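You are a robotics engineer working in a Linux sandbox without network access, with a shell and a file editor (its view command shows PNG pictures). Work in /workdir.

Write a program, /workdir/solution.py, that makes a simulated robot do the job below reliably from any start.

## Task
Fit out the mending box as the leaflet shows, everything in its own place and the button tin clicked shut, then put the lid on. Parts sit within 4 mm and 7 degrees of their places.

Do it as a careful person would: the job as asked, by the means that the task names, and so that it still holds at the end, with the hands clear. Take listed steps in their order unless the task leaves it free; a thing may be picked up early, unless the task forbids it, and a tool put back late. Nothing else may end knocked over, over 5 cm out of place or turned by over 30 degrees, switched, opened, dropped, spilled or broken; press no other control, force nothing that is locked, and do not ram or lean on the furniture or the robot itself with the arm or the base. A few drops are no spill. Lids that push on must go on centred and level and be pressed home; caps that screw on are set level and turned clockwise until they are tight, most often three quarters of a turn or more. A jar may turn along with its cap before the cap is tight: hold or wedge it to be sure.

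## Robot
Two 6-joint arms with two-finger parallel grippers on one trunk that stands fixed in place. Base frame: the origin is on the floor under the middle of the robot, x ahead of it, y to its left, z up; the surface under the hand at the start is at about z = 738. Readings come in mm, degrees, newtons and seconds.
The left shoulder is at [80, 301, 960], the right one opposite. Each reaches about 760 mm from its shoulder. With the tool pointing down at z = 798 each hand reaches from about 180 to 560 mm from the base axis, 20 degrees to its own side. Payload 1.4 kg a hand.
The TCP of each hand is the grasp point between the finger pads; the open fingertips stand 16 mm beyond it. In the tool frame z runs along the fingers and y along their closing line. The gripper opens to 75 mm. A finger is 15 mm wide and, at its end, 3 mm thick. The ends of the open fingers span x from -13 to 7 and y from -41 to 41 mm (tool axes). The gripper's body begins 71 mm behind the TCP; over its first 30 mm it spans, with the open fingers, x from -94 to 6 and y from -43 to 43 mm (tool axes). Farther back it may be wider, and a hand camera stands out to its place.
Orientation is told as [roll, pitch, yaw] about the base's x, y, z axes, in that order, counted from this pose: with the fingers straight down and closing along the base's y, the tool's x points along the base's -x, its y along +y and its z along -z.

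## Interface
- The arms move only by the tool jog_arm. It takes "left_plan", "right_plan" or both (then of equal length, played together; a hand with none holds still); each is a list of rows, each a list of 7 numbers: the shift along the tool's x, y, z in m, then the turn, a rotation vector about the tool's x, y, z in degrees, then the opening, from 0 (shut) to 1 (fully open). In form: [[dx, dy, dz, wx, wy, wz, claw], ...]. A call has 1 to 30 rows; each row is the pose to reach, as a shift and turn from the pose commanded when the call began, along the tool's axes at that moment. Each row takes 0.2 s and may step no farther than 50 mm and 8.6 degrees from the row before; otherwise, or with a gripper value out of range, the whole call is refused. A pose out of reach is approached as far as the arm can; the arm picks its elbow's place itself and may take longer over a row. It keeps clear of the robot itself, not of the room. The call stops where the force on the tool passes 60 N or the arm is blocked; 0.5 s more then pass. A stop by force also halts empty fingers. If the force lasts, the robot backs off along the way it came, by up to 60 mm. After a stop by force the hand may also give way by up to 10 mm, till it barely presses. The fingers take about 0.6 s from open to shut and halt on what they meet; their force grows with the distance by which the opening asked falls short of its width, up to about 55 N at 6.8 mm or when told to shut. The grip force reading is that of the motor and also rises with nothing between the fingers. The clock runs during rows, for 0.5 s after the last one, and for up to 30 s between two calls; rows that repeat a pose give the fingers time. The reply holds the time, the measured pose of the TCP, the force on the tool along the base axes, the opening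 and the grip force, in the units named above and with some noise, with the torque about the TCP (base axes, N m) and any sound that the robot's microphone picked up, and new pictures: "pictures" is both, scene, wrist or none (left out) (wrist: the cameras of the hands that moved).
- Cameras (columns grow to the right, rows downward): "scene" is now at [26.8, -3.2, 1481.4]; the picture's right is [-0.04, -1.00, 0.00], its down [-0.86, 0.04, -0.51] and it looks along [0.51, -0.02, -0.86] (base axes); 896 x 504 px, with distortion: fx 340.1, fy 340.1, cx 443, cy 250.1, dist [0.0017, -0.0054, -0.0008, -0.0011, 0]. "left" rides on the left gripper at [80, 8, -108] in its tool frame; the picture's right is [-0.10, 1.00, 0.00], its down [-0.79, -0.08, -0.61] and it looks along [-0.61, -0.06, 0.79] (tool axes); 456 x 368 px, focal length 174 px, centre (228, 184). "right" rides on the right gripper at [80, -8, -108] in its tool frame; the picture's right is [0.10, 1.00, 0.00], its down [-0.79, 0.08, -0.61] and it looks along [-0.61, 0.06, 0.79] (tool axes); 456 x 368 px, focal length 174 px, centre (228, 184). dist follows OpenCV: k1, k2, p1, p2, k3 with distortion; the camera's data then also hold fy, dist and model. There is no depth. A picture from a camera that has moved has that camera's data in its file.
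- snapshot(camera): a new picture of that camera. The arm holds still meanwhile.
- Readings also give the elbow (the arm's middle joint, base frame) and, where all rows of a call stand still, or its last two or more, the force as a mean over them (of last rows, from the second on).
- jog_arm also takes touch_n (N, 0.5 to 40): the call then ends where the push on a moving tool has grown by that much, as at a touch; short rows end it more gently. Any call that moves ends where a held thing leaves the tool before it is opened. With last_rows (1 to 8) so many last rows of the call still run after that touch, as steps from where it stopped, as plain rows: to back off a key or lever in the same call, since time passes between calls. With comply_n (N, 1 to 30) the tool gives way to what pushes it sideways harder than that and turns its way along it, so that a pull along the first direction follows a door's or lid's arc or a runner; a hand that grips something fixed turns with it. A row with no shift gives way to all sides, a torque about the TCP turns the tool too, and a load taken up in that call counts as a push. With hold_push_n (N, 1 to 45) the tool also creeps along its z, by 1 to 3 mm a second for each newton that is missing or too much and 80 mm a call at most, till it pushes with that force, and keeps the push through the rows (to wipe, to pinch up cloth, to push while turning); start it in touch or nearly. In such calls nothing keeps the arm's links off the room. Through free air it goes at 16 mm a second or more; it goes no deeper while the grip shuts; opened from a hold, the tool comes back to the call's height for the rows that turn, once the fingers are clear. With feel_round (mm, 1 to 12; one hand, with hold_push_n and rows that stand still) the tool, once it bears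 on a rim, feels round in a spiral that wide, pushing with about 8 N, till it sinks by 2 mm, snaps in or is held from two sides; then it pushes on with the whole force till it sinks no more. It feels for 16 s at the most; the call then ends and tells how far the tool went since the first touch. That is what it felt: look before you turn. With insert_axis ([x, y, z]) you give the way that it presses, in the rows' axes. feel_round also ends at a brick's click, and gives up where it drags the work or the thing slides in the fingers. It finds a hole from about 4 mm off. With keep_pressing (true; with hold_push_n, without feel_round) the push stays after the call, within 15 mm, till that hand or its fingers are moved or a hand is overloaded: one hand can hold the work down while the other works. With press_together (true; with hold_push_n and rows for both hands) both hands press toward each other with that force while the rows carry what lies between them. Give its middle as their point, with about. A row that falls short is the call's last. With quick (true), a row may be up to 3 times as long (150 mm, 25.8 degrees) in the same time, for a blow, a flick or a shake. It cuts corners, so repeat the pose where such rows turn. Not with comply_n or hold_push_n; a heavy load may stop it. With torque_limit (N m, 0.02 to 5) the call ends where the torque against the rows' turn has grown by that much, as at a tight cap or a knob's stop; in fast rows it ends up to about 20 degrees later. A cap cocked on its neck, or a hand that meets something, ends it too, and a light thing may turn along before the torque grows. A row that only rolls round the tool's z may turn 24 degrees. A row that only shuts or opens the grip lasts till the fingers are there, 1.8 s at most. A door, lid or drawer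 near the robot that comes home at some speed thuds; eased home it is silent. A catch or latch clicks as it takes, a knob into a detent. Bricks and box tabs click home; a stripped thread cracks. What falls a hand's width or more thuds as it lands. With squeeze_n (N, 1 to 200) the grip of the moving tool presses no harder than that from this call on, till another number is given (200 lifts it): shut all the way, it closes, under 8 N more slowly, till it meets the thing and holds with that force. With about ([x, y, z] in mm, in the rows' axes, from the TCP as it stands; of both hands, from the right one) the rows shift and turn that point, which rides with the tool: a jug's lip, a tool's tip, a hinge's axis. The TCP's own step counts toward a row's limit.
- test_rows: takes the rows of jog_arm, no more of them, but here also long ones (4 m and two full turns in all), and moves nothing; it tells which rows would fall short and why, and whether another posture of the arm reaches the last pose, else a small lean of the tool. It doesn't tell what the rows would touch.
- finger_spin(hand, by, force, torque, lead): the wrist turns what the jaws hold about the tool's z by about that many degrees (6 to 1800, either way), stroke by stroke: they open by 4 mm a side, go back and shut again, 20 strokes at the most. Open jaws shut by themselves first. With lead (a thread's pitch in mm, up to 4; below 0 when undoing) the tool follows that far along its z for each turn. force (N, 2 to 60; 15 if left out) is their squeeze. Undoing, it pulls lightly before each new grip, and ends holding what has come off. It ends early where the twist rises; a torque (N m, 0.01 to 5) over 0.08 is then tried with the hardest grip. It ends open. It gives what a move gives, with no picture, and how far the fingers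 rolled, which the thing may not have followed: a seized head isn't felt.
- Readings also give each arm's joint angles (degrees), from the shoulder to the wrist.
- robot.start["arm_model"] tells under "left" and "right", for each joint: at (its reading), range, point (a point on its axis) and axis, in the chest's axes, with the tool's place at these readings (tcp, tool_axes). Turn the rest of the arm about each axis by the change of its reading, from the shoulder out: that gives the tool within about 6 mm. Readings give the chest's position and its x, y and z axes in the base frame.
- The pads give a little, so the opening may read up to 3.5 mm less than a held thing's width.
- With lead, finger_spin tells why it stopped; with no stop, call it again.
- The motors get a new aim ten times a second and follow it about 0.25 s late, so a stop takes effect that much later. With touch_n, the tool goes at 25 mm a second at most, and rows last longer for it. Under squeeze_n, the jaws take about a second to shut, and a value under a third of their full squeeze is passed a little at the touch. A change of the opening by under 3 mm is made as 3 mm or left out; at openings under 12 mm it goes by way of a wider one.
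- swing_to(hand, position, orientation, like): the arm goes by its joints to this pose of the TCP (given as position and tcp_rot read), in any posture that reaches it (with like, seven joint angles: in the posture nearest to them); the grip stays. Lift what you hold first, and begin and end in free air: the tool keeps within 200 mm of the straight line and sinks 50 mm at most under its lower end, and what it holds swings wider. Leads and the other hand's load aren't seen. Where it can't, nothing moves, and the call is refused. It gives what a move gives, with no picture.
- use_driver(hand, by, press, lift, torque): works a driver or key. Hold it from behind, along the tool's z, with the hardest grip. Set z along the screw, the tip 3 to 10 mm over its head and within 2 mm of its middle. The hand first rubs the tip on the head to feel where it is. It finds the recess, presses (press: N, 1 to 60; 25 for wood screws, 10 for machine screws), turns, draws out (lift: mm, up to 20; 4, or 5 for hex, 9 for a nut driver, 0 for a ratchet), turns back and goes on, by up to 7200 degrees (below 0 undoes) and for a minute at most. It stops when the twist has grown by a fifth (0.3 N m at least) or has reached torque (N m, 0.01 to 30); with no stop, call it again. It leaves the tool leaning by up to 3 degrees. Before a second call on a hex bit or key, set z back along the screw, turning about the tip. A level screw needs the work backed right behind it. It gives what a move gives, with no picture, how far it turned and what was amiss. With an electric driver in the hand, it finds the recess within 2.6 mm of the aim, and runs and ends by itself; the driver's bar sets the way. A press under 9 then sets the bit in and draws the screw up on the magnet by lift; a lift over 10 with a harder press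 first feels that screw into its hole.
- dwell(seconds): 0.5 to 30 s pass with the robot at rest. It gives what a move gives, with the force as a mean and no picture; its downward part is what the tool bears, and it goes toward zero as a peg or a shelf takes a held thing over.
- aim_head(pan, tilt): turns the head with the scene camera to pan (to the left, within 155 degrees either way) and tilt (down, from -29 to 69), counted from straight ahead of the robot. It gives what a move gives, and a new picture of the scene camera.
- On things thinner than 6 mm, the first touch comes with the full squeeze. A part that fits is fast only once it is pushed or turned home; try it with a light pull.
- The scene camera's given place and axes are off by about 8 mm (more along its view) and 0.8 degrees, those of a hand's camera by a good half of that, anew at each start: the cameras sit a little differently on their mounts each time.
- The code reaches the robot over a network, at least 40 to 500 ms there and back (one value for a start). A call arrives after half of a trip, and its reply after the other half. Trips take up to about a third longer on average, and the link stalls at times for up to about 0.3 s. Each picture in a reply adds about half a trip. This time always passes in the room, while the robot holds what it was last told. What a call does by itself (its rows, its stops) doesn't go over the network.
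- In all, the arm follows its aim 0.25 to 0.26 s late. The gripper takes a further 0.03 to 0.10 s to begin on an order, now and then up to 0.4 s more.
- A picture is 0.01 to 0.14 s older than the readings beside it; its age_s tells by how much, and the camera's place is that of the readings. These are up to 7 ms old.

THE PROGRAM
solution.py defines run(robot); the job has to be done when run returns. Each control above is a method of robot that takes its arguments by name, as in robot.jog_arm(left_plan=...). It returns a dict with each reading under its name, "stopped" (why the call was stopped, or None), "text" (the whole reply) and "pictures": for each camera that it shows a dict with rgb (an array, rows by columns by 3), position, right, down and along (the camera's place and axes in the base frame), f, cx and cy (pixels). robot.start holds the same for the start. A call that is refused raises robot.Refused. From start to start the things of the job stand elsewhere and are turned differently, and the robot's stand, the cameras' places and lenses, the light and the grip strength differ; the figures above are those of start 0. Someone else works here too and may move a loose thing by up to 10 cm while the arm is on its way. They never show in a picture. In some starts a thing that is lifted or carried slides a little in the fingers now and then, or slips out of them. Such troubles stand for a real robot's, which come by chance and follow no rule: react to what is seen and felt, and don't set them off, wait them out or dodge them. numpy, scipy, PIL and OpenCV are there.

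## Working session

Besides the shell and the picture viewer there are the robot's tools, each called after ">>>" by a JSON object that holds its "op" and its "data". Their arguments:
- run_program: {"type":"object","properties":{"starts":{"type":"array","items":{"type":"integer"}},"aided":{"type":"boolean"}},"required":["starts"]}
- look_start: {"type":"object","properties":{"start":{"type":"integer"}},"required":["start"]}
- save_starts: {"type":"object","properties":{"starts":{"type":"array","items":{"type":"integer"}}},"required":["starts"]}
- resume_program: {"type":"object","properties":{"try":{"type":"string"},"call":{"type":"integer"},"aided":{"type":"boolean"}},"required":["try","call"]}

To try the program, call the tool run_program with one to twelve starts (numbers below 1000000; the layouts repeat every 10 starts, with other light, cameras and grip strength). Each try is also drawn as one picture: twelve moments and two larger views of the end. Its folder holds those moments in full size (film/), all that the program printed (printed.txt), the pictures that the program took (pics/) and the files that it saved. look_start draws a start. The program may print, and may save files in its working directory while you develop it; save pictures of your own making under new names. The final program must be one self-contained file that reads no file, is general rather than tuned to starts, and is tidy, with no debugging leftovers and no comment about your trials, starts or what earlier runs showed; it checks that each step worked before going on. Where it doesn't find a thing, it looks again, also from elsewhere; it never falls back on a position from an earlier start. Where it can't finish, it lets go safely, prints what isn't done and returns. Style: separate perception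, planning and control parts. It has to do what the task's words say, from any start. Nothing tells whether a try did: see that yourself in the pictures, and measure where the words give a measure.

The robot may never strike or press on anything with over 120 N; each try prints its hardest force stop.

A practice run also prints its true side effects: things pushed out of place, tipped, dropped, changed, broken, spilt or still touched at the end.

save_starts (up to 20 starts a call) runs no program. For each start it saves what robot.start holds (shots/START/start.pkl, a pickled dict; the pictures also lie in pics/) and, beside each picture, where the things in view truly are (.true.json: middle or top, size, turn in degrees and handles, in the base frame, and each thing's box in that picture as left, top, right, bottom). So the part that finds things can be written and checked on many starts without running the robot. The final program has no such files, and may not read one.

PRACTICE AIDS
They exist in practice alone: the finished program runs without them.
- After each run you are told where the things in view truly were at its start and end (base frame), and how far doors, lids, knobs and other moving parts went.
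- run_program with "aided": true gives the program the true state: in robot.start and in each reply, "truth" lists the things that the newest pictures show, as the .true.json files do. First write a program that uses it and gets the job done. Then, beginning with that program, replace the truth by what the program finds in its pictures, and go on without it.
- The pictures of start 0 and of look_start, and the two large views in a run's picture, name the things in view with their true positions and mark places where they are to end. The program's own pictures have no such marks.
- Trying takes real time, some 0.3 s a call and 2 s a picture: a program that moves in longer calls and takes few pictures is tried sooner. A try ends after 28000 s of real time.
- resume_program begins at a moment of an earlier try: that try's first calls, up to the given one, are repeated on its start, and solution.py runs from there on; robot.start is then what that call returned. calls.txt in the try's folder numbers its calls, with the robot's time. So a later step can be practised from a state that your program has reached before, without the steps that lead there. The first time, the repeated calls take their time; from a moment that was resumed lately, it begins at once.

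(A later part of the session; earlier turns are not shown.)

View /workdir/v/m.png

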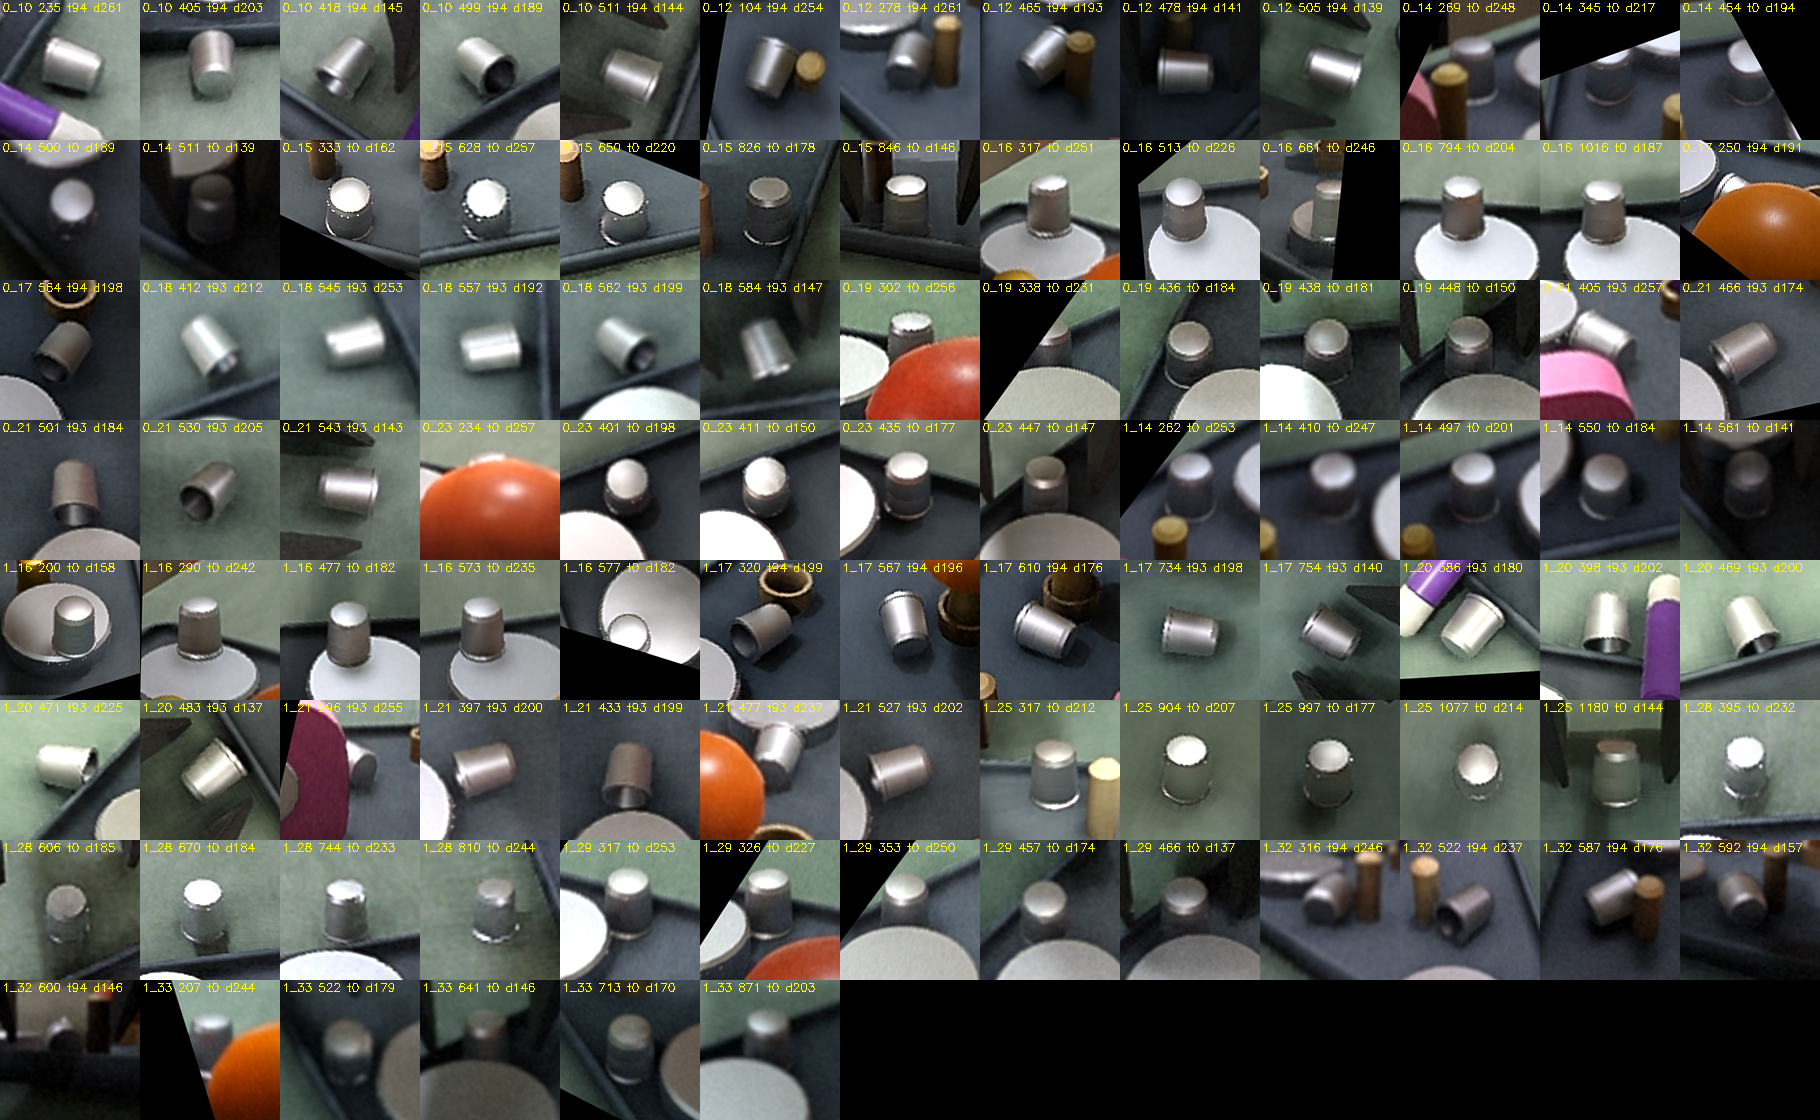

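```bash
cd /workdir && wc src/*.py && cat src/a_geometry.py src/b_models.py
```

```text
   342   1798  14473 src/a_geometry.py
   324   2464  18120 src/b_models.py
   201   1235  10417 src/c_vision.py
   226   1375  11869 src/c_vision2.py
   161    954   8195 src/d_calibration.py
   559   3692  31272 src/e_world.py
   310   2241  18223 src/f_planning.py
   593   3336  30227 src/g_control.py
  2716  17095 142796 total
"""Fits out the mending box as its leaflet shows and puts the lid on.

The file has five parts: geometry, models of the things, perception, planning and control.
Lengths are in mm and angles in degrees; poses are 4 x 4 matrices in the base frame.
"""
import contextlib
import copy
import functools
import itertools

import cv2
import numpy as np
from scipy import ndimage
from scipy.spatial import ConvexHull
from scipy.spatial.transform import Rotation

# ======================================================================================
# Geometry
# ======================================================================================

UP = np.array([0.0, 0.0, 1.0])
SIDES = ("left", "right")


def unit(v):
    v = np.asarray(v, float)
    return v / np.maximum(np.linalg.norm(v, axis=-1, keepdims=True), 1e-12)


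def length(v):
    return float(np.linalg.norm(v))


def pose(shift=(0, 0, 0), turn=(0, 0, 0)):
    """The pose with this origin, turned by this rotation vector."""
    T = np.eye(4)
    T[:3, :3] = cv2.Rodrigues(np.radians(np.asarray(turn, float)))[0]
    T[:3, 3] = shift
    return T


def spin(angle):
    return pose(turn=(0, 0, angle))


def inverse(T):
    out = np.eye(4)
    out[:3, :3] = T[:3, :3].T
    out[:3, 3] = -T[:3, 3] @ T[:3, :3]
    return out


def carry(T, points):
    return np.asarray(points, float) @ T[:3, :3].T + T[:3, 3]


def carry_all(poses, points):
    """The points as carried by each of an array of poses."""
    return points @ poses[:, :3, :3].transpose(0, 2, 1) + poses[:, None, :3, 3]


def moved(T, shift=(0, 0, 0), turn=(0, 0, 0), about=None):
    """T turned about a point (its own origin by default) and shifted, along the outer axes."""
    about = T[:3, 3] if about is None else np.asarray(about, float)
    M = pose(turn=turn)
    M[:3, 3] = about - M[:3, :3] @ about + shift
    return M @ T


def raised(T, height):
    return moved(T, UP * height)


def difference(A, B):
    """The shift and turn, along the outer axes, that take pose B to pose A."""
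    turn = Rotation.from_matrix(A[:3, :3] @ B[:3, :3].T).as_rotvec(degrees=True)
    return np.r_[A[:3, 3] - B[:3, 3], turn]


def between(A, B, share):
    step = difference(B, A) * share
    return moved(A, step[:3], step[3:])


def heading(v):
    return float(np.degrees(np.arctan2(v[1], v[0])))


def angle_between(a, b):
    return float(np.degrees(np.arccos(np.clip(unit(a) @ unit(b), -1, 1))))


def ring(count):
    angles = np.arange(count) * 2 * np.pi / count
    return np.c_[np.cos(angles), np.sin(angles), np.zeros(count)]


class Hull:
    """A convex solid given by its corners."""

    def __init__(self, corners, paint):
        self.corners, self.paint = np.asarray(corners, float), paint
        self.middle = (self.corners.min(0) + self.corners.max(0)) / 2
        self.reach = np.linalg.norm(self.corners - self.middle, axis=1).max()
        hull = ConvexHull(self.corners)
        planes = hull.equations[np.unique(hull.equations.round(4), axis=0, return_index=True)[1]]
        self.normals, self.offsets = planes[:, :3], planes[:, 3]
        creases = {tuple(sorted(np.delete(face, k))) for i, face in enumerate(hull.simplices) for k in range(3)
                   if hull.equations[i, :3] @ hull.equations[hull.neighbors[i, k], :3] < 0.999}
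        points, tangents = [], []
        for a, b in self.corners[sorted(creases)]:
            count = int(np.clip(length(b - a) / 4.7, 1, 24))
            points.append(a + np.outer((np.arange(count) + 0.5) / count, b - a))
            tangents.append(np.tile(unit(b - a), (count, 1)))
        self.points, self.tangents = np.vstack(points), np.vstack(tangents)

    def edges(self, eye):
        return self.points, self.tangents

    def hit(self, eye, rays):
        """Distance along each ray to the surface (inf for a miss) and the normal there."""
        slope = self.normals @ rays.T
        t = -(self.normals @ eye + self.offsets)[:, None] / np.where(slope == 0, 1e-12, slope)
        entries = np.where(slope < 0, t, -np.inf)
        entry = entries.max(0)
        inside = (entry > 0) & (entry < np.where(slope >= 0, t, np.inf).min(0))
        return np.where(inside, entry, np.inf), self.normals[entries.argmax(0)]

    def distance(self, points):
        return (points @ self.normals.T + self.offsets).max(-1)


def block(xs, ys, zs, paint):
    return Hull(list(itertools.product(xs, ys, zs)), paint)


class Round:
    """An upright cylinder or cone, with a bore if wanted."""

    def __init__(self, zs, radii, paint, bore=0.0, at=(0, 0)):
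        self.zs, self.radii = np.asarray(zs, float), np.broadcast_to(radii, 2).astype(float)
        self.paint, self.bore, self.foot = paint, bore, np.array([*at, 0.0])
        self.flare = np.diff(self.radii)[0] / np.diff(self.zs)[0]
        self.middle = self.foot + UP * self.zs.mean()
        self.reach = np.hypot(self.radii.max(), np.diff(self.zs)[0] / 2)
        circles = list(zip(self.zs, self.radii)) + [(z, bore) for z in self.zs if bore]
        spokes = [ring(int(np.clip(r * 1.57, 8, 28))) for _, r in circles]
        self.points = np.vstack([self.foot + UP * z + r * s for (z, r), s in zip(circles, spokes)])
        self.corners, self.tangents = self.points, np.cross(UP, np.vstack(spokes))

    def radius(self, z):
        return self.radii[0] + self.flare * (z - self.zs[0])

    def edges(self, eye):
        """Its circles and the two lines of its outline as seen from the eye."""
        eye = eye - self.foot
        grazing = self.radius(eye[2]) / max(np.hypot(*eye[:2]), 1e-6)
        if abs(grazing) >= 1:
            return self.points, self.tangents
        count = int(np.clip(np.diff(self.zs)[0] / 3.7, 1, 10))
        z = self.zs[0] + np.diff(self.zs)[0] * (np.arange(count) + 0.5) / count
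        points, tangents = [self.points], [self.tangents]
        for angle in np.arctan2(eye[1], eye[0]) + np.array([-1, 1]) * np.arccos(grazing):
            spoke = np.array([np.cos(angle), np.sin(angle), 0])
            points.append(self.foot + np.outer(z, UP) + np.outer(self.radius(z), spoke))
            tangents.append(np.tile(unit(UP + self.flare * spoke), (count, 1)))
        return np.vstack(points), np.vstack(tangents)

    def hit(self, eye, rays):
        eye = eye - self.foot
        dx, dy, dz = rays.T
        a, b, c = dx * dx + dy * dy, eye[0] * dx + eye[1] * dy, eye[0] ** 2 + eye[1] ** 2
        r0, grow = self.radius(eye[2]), self.flare * dz
        with np.errstate(invalid="ignore", divide="ignore"):
            qa, qb = a - grow * grow, b - r0 * grow
            walls = [(-qb - np.sqrt(qb * qb - qa * (c - r0 * r0))) / qa]
            if self.bore:
                walls.append((-b + np.sqrt(b * b - a * (c - self.bore ** 2))) / a)
            end = int(eye[2] > self.zs.mean())
            t = (self.zs[end] - eye[2]) / dz
            square = (a * t + 2 * b) * t + c
            hits = [np.where((t > 0) & (square <= self.radii[end] ** 2) & (square >= self.bore ** 2), t, np.inf)]
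            for t in walls:
                z = eye[2] + t * dz
                hits.append(np.where((t > 0) & (z >= self.zs[0]) & (z <= self.zs[1]), t, np.inf))
        face, t = np.argmin(hits, 0), np.min(hits, 0)
        out = unit((eye + np.minimum(t, 1e5)[:, None] * rays) * [1, 1, 0])
        normal = np.where(face[:, None] == 2, -out, (out - self.flare * UP) / np.hypot(1, self.flare))
        normal[face == 0] = UP * (2 * end - 1)
        return t, normal

    def distance(self, points):
        points = points - self.foot
        r, z = np.hypot(points[..., 0], points[..., 1]), points[..., 2]
        side = (r - self.radius(np.clip(z, *self.zs))) / np.hypot(1, self.flare)
        if self.bore:
            side = np.maximum(side, self.bore - r)
        return np.maximum(side, np.maximum(self.zs[0] - z, z - self.zs[1]))


class Dome:
    """What lies above a height of an upright ellipsoid of revolution whose middle is at z."""

    def __init__(self, low, z, radius, height, paint):
        self.middle, self.radii, self.reach = UP * z, np.array([radius, radius, height]), max(radius, height)
        self.cut, self.paint = (low - z) / height, paint
        latitudes = np.linspace(np.arcsin(self.cut), 1.4, 5)
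        self.corners = self.middle + self.radii * np.vstack([ring(12) * np.cos(a) + UP * np.sin(a) for a in latitudes])

    def edges(self, eye):
        """Its outline as seen from the eye."""
        eye = (eye - self.middle) / self.radii
        across, square = unit(np.cross(eye, (1e-3, 0, 1))), max(eye @ eye, 1)
        spokes = ring(32)[:, :2] @ [across, np.cross(unit(eye), across)]
        points = eye / square + spokes * np.sqrt(1 - 1 / square)
        above = points[:, 2] > self.cut
        return self.middle + self.radii * points[above], unit(self.radii * np.cross(eye, spokes[above]))

    def hit(self, eye, rays):
        eye, rays = (eye - self.middle) / self.radii, rays / self.radii
        a, b = (rays * rays).sum(1), rays @ eye
        square = b * b - a * (eye @ eye - 1)
        t = (-b - np.sqrt(square.clip(0))) / a
        points = eye + t[:, None] * rays
        return np.where((square > 0) & (t > 0) & (points[:, 2] > self.cut), t, np.inf), unit(points / self.radii)

    def distance(self, points):
        scaled = (points - self.middle) / self.radii
        outside = (np.linalg.norm(scaled, axis=-1) - 1) / np.linalg.norm(unit(scaled) / self.radii, axis=-1).clip(1 / self.reach)
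        return np.maximum(outside, (self.cut - scaled[..., 2]) * self.radii[2])


class Body:
    """Solids that move as one: they are given at nominal size, and scale sizes them."""

    def __init__(self, name, solids, T=None, scale=1.0, paint=None):
        self.name, self.solids, self.T, self.scale, self.paint = name, solids, T, scale, paint or solids[0].paint
        self.corners = np.vstack([s.corners for s in solids])
        self.middle = (self.corners.min(0) + self.corners.max(0)) / 2
        self.reach = np.linalg.norm(self.corners - self.middle, axis=1).max() + 0.5
        self.bounds = np.array([(s.corners.min(0), s.corners.max(0)) for s in solids])

    def at(self, T):
        other = copy.copy(self)
        other.T = T
        return other

    @property
    def centre(self):
        return self.outward(self.middle)

    @property
    def foot(self):
        return self.outward(self.corners)[:, 2].min()

    @property
    def top(self):
        return self.outward(self.corners)[:, 2].max()

    def samples(self):
        """Some points spread through the body."""
        return self.outward(self.middle + 0.7 * (self.corners[::max(len(self.corners) // 25, 1)] - self.middle))

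    def outward(self, points):
        return carry(self.T, np.asarray(points, float) * self.scale)

    def inward(self, points):
        return (points - self.T[:3, 3]) @ self.T[:3, :3] / self.scale

    def edges(self, eye):
        eye = self.inward(eye)
        points, tangents = zip(*(s.edges(eye) for s in self.solids if s.paint not in MOTLEY))
        return np.vstack(points), np.vstack(tangents)

    def distance(self, points, limit):
        """Distance from each point to the body, or the limit if that is less."""
        out, corners = np.full(len(points), float(limit)), self.outward(self.corners)
        near = within(points, corners.min(0) - limit, corners.max(0) + limit)
        if len(near):
            local = np.asfortranarray(self.inward(points[near]))
            for solid, (low, high) in zip(self.solids, self.bounds):
                some = within(local, low - limit, high + limit)
                if len(some):
                    out[near[some]] = np.minimum(out[near[some]], solid.distance(local[some]) * self.scale)
        return out


def within(points, low, high):
    """Indices of the points between two corners."""
    some = np.flatnonzero((points[:, 0] > low[0]) & (points[:, 0] < high[0]) & (points[:, 2] < high[2]))
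    y = points[some, 1]
    return some[(y > low[1]) & (y < high[1]) & (points[some, 2] > low[2])]


def rays_toward(thing, eye, rays):
    """Indices of the rays that pass through the thing's bounding sphere."""
    to = thing.middle - eye
    square = to @ to - thing.reach ** 2
    return np.flatnonzero(rays @ to > np.sqrt(square)) if square > 0 else np.arange(len(rays))


def shade(paint, normals, rays):
    """The colour of a surface under light from above; metal is bright where it mirrors what is above."""
    if paint in METALS:
        light = np.clip(0.6 + rays[:, 2] - 2 * (rays * normals).sum(1) * normals[:, 2], 0.33, 1)
    else:
        light = 0.52 + 0.48 * np.maximum(normals[:, 2], -0.4)
    return np.maximum(light[:, None] * np.add(PAINT[paint], 18) - 18, 6)


def trace(bodies, eye, rays):
    """What each ray from the eye meets: its distance, its expected colour and the body's index."""
    depth, owner = np.full(len(rays), np.inf), np.full(len(rays), -1)
    colour = np.tile(np.float32(PAINT["table"]), (len(rays), 1))
    for index, body in enumerate(bodies):
        local_eye, local_rays = body.inward(eye), rays @ body.T[:3, :3]
        towards = rays_toward(body, local_eye, local_rays)
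        local_rays = local_rays[towards]
        for solid in body.solids if len(towards) else ():
            some = rays_toward(solid, local_eye, local_rays)
            if len(some):
                t, normal = solid.hit(local_eye, local_rays[some])
                first = t * body.scale < depth[towards[some]]
                which = towards[some[first]]
                depth[which], owner[which] = t[first] * body.scale, index
                colour[which] = shade(solid.paint, normal[first] @ body.T[:3, :3].T, rays[which])
    return depth, colour, owner


def unhidden(points, eye, bodies, slack):
    """Which of the points lie no more than the slack behind the bodies, as seen from the eye."""
    return trace(bodies, eye, unit(points - eye))[0] > np.linalg.norm(points - eye, axis=1) - slack


def clearance(points, bodies, limit):
    """Distance from each of an array of points to the nearest of the bodies, or the limit if that is less."""
    flat = np.asfortranarray(points.reshape(-1, 3))
    low, high, nearest = flat.min(0) - limit, flat.max(0) + limit, np.full(len(flat), float(limit))
    for body in bodies:
        if length(np.clip(body.centre, low, high) - body.centre) < body.reach * body.scale:
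            nearest = np.minimum(nearest, body.distance(flat, limit))
    return nearest.reshape(points.shape[:-1])


# ======================================================================================
# Models of the robot and of the things, the things at nominal size
# ======================================================================================
< truncated lines 358-407 >
...."""
    azimuth, lean = np.radians(np.moveaxis(joints_for(side, tools)[..., :2, None], -2, 0))
    out = np.cos(azimuth) * (1, 0, 0) + np.sin(azimuth) * (0, 1, 0)
    upper, way = out * np.sin(lean) + UP * np.cos(lean), tools[..., :3, :] @ [*CAMERA.middle, 1] - SHOULDERS[side] - 20 * out
    return np.linalg.norm(way - upper * (way * upper).sum(-1, keepdims=True).clip(0), axis=-1) - 73


def reachable(side, tool):
    """The tool pose itself, or else one that the arm allows: nearer or farther out, or turned a little about the TCP."""
    for _ in range(150):
        joints, out = joints_for(side, tool), unit((tool[:3, 3] - SHOULDERS[side]) * (1, 1, 0))
        allowed = np.clip(joints, *JOINT_LIMITS)
        if camera_room(side, tool) < 0:
            tool = moved(tool, out)
        elif np.abs(joints - allowed).max() < 0.2:
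            return tool
        elif joints[2] != allowed[2]:
            tool = moved(tool, out * np.sign(joints[2] - allowed[2]))
        else:
            tool = moved(tool, turn=0.25 * difference(joint_frames(side, allowed)[-1], tool)[3:])
    return joint_frames(side, allowed)[-1]


# Sections through a finger, from its tip: z, the x of its back and its thickness. Its front is straight.
FINGER = ((15, -4.3, 2.3), (3, -15.5, 4.1), (-14, -25.8, 7.5), (-42, -49.7, 19.4), (-54, -92, 24.3), (-65, -92, 25.2))
FINGER_FRONT = 6.5


def finger_solids(opening):
    return [Hull([(x, sign * (opening / 2 + y), z) for z, back, thick in pair for x in (back, FINGER_FRONT)
                  for y in (0, thick)], "hand") for sign in (-1, 1) for pair in zip(FINGER, FINGER[1:])]


def palm_solids(opening):
    half = max(opening / 2 + 26, 44)
    return [block((-94, 6), (-half, half), (-74, -62), "hand"), block((-94, 0), (-44, 44), (-100, -74), "hand"),
            Round((-170, -100), 30, "hand", at=(-44, 0))]


@functools.lru_cache(maxsize=None)
def hand_body(opening):
    return Body("hand", finger_solids(opening) + palm_solids(opening))


@functools.lru_cache(maxsize=None)
def hand_points(opening):
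    """Points all over a hand and its camera, the closest together at the fingertips."""
    heights, backs, thicknesses = np.transpose(FINGER[::-1])
    points = []
    for z, count in ((15, 3), (9, 4), (3, 4), (-5, 5), (-14, 5), (-23, 5), (-32, 5), (-42, 5), (-54, 7)):
        xs = np.linspace(np.interp(z, heights, backs), FINGER_FRONT, count)
        section = [(x, np.interp(z, heights, thicknesses)) for x in xs] + [(x, 0) for x in xs[[0, -1]] if z < 0]
        points += [(x, sign * (opening / 2 + y), z) for x, y in section for sign in (-1, 1)]
    plate, palm, wrist = palm_solids(opening)
    points += itertools.product(np.linspace(-94, 6, 5), np.linspace(-1, 1, 5) * plate.corners[:, 1].max(), [-62])
    points += [(x, y, z) for x, z in ((30, -95), (55, -95), (77, -98), (99, -106), (99, -118), (99, -130), (75, -135)) for y in (-20, 0, 20)]
    return np.vstack([points, palm.corners, wrist.corners[::7]])


LIMBS = [Body("limb", [Round((-30, size + 30), radius, "hand")]) for size, radius in ((264, 45), (252, 42), (74, 38))]
LIMBS.append(Body("limb", [CAMERA, block((0, 75), (-15, 15), (-135, -95), "hand")]))


def limb_bodies(side, tool):
    """The upper arm, forearm, wrist and camera for a pose of the tool."""
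    frames = joint_frames(side, joints_for(side, tool))
    return [limb.at(T) for limb, T in zip(LIMBS, (frames[1], frames[2] @ pose(turn=(0, -13.8, 0)), frames[3], tool))]


# The box's frame: x to the right as the leaflet draws it, y to the back, z up from the table.
FLOOR, SHOULDER, LIP = 10.0, 45.7, 52.4
SPINDLES = dict(zip(("white", "yellow", "red", "green", "blue", "black"), ((x, 53) for x in (-111, -69, -21, 21, 69, 111))))
SOCKETS = {"green": (-20, -3), "purple": (20, -3)}
PEGS = {"gold": (-110, -3), "silver": (-70, -3)}
TIN_RING, CUSHION_RING, MUSHROOM_SOCKET, TAPE_FRAME = (0, -52), (-90, -52), (90, -11), (90, -58)
LONG_SLOT, SHORT_SLOTS = 20, (-45, 45)
TRAY_FLOOR, LEAFLET_WIDTH = 6.0, 430.0
ROUND = 48


def frame_solids(inner, outer, zs, paint, at=(0, 0)):
    """Four walls round a rectangle, given by its inner and outer half sizes."""
    x, y = at
    return [wall for s in (-1, 1) for wall in (
        block((x + s * inner[0], x + s * outer[0]), (y - outer[1], y + outer[1]), zs, paint),
        block((x - outer[0], x + outer[0]), (y + s * inner[1], y + s * outer[1]), zs, paint))]


def box_solids():
    solids = [block((-135, 135), (-85, 85), (0, FLOOR), "lining")]
    solids += frame_solids((135, 85), (145, 95), (0, SHOULDER), "walnut")
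    solids += frame_solids((135, 85), (137.8, 87.6), (SHOULDER, LIP), "walnut")
    solids += frame_solids((26.3, 10.6), (30.3, 14.6), (FLOOR, 21.5), "beech", TAPE_FRAME)
    for end, rib in itertools.product((-1, 1), (np.array([3.9, 6.2]), np.array([-3.9, -6.2]))):
        solids.append(block((end * 135, end * 129.3), LONG_SLOT + rib, (FLOOR, 51.6), "walnut"))
        solids += [block(x + rib, (end * 85, end * 79.3), (FLOOR, 51.6), "walnut") for x in SHORT_SLOTS]
    for colour, at in SPINDLES.items():
        solids += [Round((FLOOR, FLOOR + 0.3), 10.6, colour, at=at), Round((FLOOR, 42.8), 3, "beech", at=at)]
    for colour, at in zip(("gold", "grey"), PEGS.values()):
        solids += [Round((FLOOR, FLOOR + 0.3), 11.8, colour, at=at), Round((FLOOR, 56), 5.4, "beech", at=at)]
    solids += [Round((FLOOR, 27), 11.8, colour, 8.9, at) for colour, at in SOCKETS.items()]
    return solids + [Round((FLOOR, 29.5), 12.9, "beech", 10.7, MUSHROOM_SOCKET),
                     Round((FLOOR, 18), 26.9, "beech", 23.4, TIN_RING), Round((FLOOR, 18), 29.2, "beech", 25.8, CUSHION_RING)]


def lid_solids():
    return (frame_solids((128.8, 78), (145, 95), (37, 40.2), "walnut") + frame_solids((140, 90), (145, 95), (0, 37), "walnut")
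            + [block((-128.8, 128.8), (-10.4, 10.4), (37, 40.2), "walnut"), block((-35, 35), (-6.7, 6.7), (40.2, 64), "beech")])


def divider_solids(half, notches, notched, whole):
    """A divider that is notched between two heights and whole between two others."""
    ends = np.reshape([-half, *(x + side for x in notches for side in (-3, 3)), half], (-1, 2))
    return [block((-half, half), (-2.1, 2.1), whole, "ply")] + [block(xs, (-2.1, 2.1), notched, "ply") for xs in ends]


def tray_solids(half):
    inner = np.subtract(half, 3)
    return [block(*np.outer(inner, (-1, 1)), (0, TRAY_FLOOR), "tray")] + frame_solids(inner, half, (0, 12.5), "tray")


def notions_tray_solids():
    stands = [Round((TRAY_FLOOR, 17.4), radius, "oak", radius - 2.4, (-36.6, y)) for y, radius in ((97.5, 12.2), (30, 13.2), (-37.4, 12.2))]
    return tray_solids((159, 139)) + stands + [Round((TRAY_FLOOR, 34.5), 5.5, "beech", at=(-113, y)) for y in (30, -104.7)]


def basket_solids():
    corners = np.array([(x, y, 0) for x in (-1, 1) for y in (-1, 1)])
    tub = Hull(np.vstack([corners * (174, 114, 0), corners * (183, 123, 0) + UP * 85]), "basket")
    return [tub] + frame_solids((177, 117), (185, 125), (84, 87), "cap")


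def heap_solids(outline):
    out = unit(outline - outline.mean(0))
    return [Hull(np.vstack([outline - 20 * out, outline + UP * 110]), "basket")]


def leaflet_solids():
    tent = [(x, y, z) for x, z in ((0, 0), (0.365, 0.63), (0.3, 0)) for y in (-0.5, 0.5)]
    return [Hull(np.multiply(tent, LEAFLET_WIDTH), "paper")]


def lathe(profile, paint):
    return [Round((low[0], high[0]), (low[1], high[1]), paint) for low, high in zip(profile, profile[1:])]


class Thing(Body):
    """A body that stands on the table.

    rests are the tilts about its x at which it stays put, the usual one first. It looks the same in
    so many turns about its z, and upside down if it is reversible.
    """

    def __init__(self, name, solids, scale=1.0, paint=None, rests=(0,), turns=1, reversible=False):
        super().__init__(name, solids, None, scale, paint)
        self.rests, self.turns, self.reversible = [pose(turn=(tilt, 0, 0)) for tilt in rests], turns, reversible
        self.flip = moved(np.eye(4), turn=(180, 0, 0), about=self.middle * scale)
        self.symmetries = np.array([way @ spin(360 * k / turns) for way in (np.eye(4), self.flip)[:1 + reversible] for k in range(turns)])
        self.grain = float(np.clip(np.ptp(self.corners, axis=0).min() / 10, self.reach / 55, 10).clip(1.3))
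        self.certainty = 0.0

    def standing(self, T, place):
        """The pose, turned like T, in which it stands on a place."""
        body = self.at(T)
        return moved(T, np.subtract(place, [*body.centre[:2], body.foot]))

    def likest(self, T, other):
        """Of the poses that look like T, the one turned most like another."""
        poses = T @ self.symmetries
        return poses[np.einsum("nij,ij->n", poses[:, :3, :3], other[:3, :3]).argmax()]

    def gap(self, T, other):
        """How far its middle is shifted, and how far it is turned, between two poses."""
        turn = difference(self.likest(T, other), other)[3:]
        turn = np.cross(turn, other[:3, 2]) if self.turns == ROUND else turn
        return length(self.at(T).centre - self.at(other).centre), length(turn)

    def ways_to_rest(self, step):
        """Its different resting orientations, at most so many degrees apart."""
        ways = []
        for rest, angle in itertools.product(self.rests, np.linspace(0, 360, 4 * int(np.ceil(90 / step)), endpoint=False)):
            T = spin(angle) @ rest
            if not ways or np.einsum("nij,mij->nm", (T @ self.symmetries)[:, :3, :3], np.array(ways)[:, :3, :3]).max() < 1 + 2 * np.cos(np.radians(step / 2)):
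                ways.append(T)
        return ways


class Part(Thing):
    """A thing that belongs in the box.

    seat is its pose in the box and mouth the height above that at which it enters its holder.
    Each pinch is a point to grip it at, the direction in which the fingers close and its width there.
    notch is the x of a notch that makes its ends differ. A lid is pushed on, and may have to click.
    What swivels can turn any way in the fingers.
    """

    def __init__(self, name, solids, scale, seat, mouth, pinches, squeeze=22, notch=None, lid=False, clicks=False, swivels=False, **looks):
        super().__init__(name, solids, scale, **looks)
        self.notch, self.lid, self.clicks, self.swivels = notch, lid, clicks, swivels
        self.last_seen, self.origins, self.examined, self.letdowns = None, [], [], []
        self.seat, self.mouth, self.squeeze = moved(seat, seat[:3, 3] * (scale - 1)), mouth * scale, squeeze
        self.pinches = [(np.multiply(point, scale), np.array(closing, float), width * scale) for point, closing, width in pinches]
        self.seated, self.failures, self.trouble = False, 0, "its turn did not come"

    def forget(self):
        self.last_seen = self.last_seen if self.T is None else self.centre
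        self.T, self.certainty, self.seated = None, 0.0, False


def round_part(name, solids, scale, place, mouth, heights, width, long=0, level=FLOOR, slantwise=(), **more):
    """A part that is pinched across at some heights, end to end if it is told how long it is, or slantwise as told."""
    pinches = [((0, 0, height), (0, 1, 0), width) for height in heights] + [((0, 0, long / 2), UP, long)] * (long > 0)
    return Part(name, solids, scale, pose((*place, level)), mouth, [*pinches, *slantwise], turns=ROUND, **more)


def divider(name, solids, scale, seat, offsets, **more):
    pinches = [((x, 0, 30), (0, 1, 0), 4) for x in offsets]
    return Part(name, solids, scale, seat, LIP - FLOOR, pinches, squeeze=55, **more)


def reel(colour, scale):
    solids = [Round((4.3, 47.7), 12.2, colour), Round((0, 4.3), 12.9, "beech", 4.4), Round((47.7, 52), 12.9, "beech", 4.4),
              Round((0.3, 51.7), 4.4, "hole")]
    return round_part(colour + " reel", solids, scale, SPINDLES[colour], 35, (43, 34, 26), 26, 52, rests=(0, 90), reversible=True, squeeze=40)


def needle_case(colour, scale):
    solids = [Round((0, 45.6), 7.6, colour)] + lathe([(45.6, 8.2), (59.2, 8.2), (63, 6.3)], "cap")
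    return round_part(colour + " needle case", solids, scale, SOCKETS[colour], 17, (50, 40, 30), 16, 63, rests=(0, 90))


def thimble(metal, scale):
    solids = [Round((0, 1.6), 9.8, metal, 7.45), Round((0.3, 1.6), 7.45, "dull " + metal)] + lathe([(1.6, 9.4), (20.1, 7.7), (22, 4.5)], metal)
    return round_part(metal + " thimble", solids, scale, PEGS[metal], 20, (10, 13), 18.5, 22, level=38.8,
                      slantwise=[((0, -1, 10), unit((0, 1, 1)), 26.6)], rests=(0, 94, 180), squeeze=16)


def tape_measure(scale):
    rim = carry(spin(7.5), ring(24))
    rim *= 25.5 / (np.abs(rim) ** 3.5).sum(1, keepdims=True) ** (1 / 3.5)
    solids = [Hull(np.vstack([rim - UP * 9.1, rim + UP * 9.1]), "pink"), Round((-9.3, 9.3), 11.1, "cap")]
    pinches = [((0, 11, 0), (0, 0, 1), 18), ((0, 4, 0), (1, 0, 0), 50), ((0, 0, 2), (1, 0, 0), 50)]
    return Part("tape measure", solids, scale, pose((*TAPE_FRAME, FLOOR + 25.2), (90, 0, 0)), 11.5, pinches,
                rests=(90, 0), turns=4, reversible=True, squeeze=18)


def leaflet_steps(scale):
    """The parts, step by step as the leaflet has them put in."""
    tin = [Round((0, 43.8), 22.5, "tin", 19.4), Round((1, 45.5), 19.4, "buttons")]
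    cushion = [Dome(17.3, 27.2, 26.25, 26.7, "crimson"), Round((0, 17.3), 25.2, "beech")]
    mushroom = [Dome(47.1, 47.1, 21.1, 16, "orange"), Round((42.6, 47.1), (20.6, 21.1), "orange"), Round((0, 42.6), 9.1, "beech")]
    return [
        [divider("long divider", divider_solids(134.3, SHORT_SLOTS, (21, 42), (0, 21)), scale,
                 pose((0, LONG_SLOT, FLOOR)), (0, 22, 70, 100), turns=2)],
        [divider(f"short divider {k + 1}", divider_solids(84.3, [LONG_SLOT], (0, 21), (21, 42)), scale,
                 pose((x, 0, FLOOR), (0, 0, 90)), (-8, -35, 46, -60, 62), notch=LONG_SLOT)
         for k, x in enumerate(SHORT_SLOTS)],
        [reel(colour, scale) for colour in SPINDLES],
        [needle_case(colour, scale) for colour in SOCKETS] + [thimble(metal, scale) for metal in PEGS],
        [round_part("button tin", tin, scale, TIN_RING, 8, (34, 38), 44.5, rests=(0, 90), squeeze=16),
         round_part("pin cushion", cushion, scale, CUSHION_RING, 8, (27, 30), 52, rests=(0, 90), squeeze=16)],
        [round_part("tin lid", lathe([(0, 26.15), (11.2, 26), (12.6, 23)], "silver"), scale, TIN_RING, 11, (6, 8), 52,
                    level=FLOOR + 37, squeeze=16, lid=True, clicks=True)],
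        [round_part("darning mushroom", mushroom, scale, MUSHROOM_SOCKET, 19.5, (47,), 42, rests=(0, 75), squeeze=40, swivels=True), tape_measure(scale)],
        [Part("box lid", lid_solids(), scale, pose((0, 0, SHOULDER)), LIP - SHOULDER,
              [((x, 0, 57), (0, 1, 0), 13.4) for x in (0, 12, 22)], squeeze=55, lid=True, turns=2)],
    ]


PLATFORM = Body("platform", [block((-300, 152), (-400, 400), (840, 894), "hand"), Round((894, 1250), 25, "hand")], np.eye(4))
```

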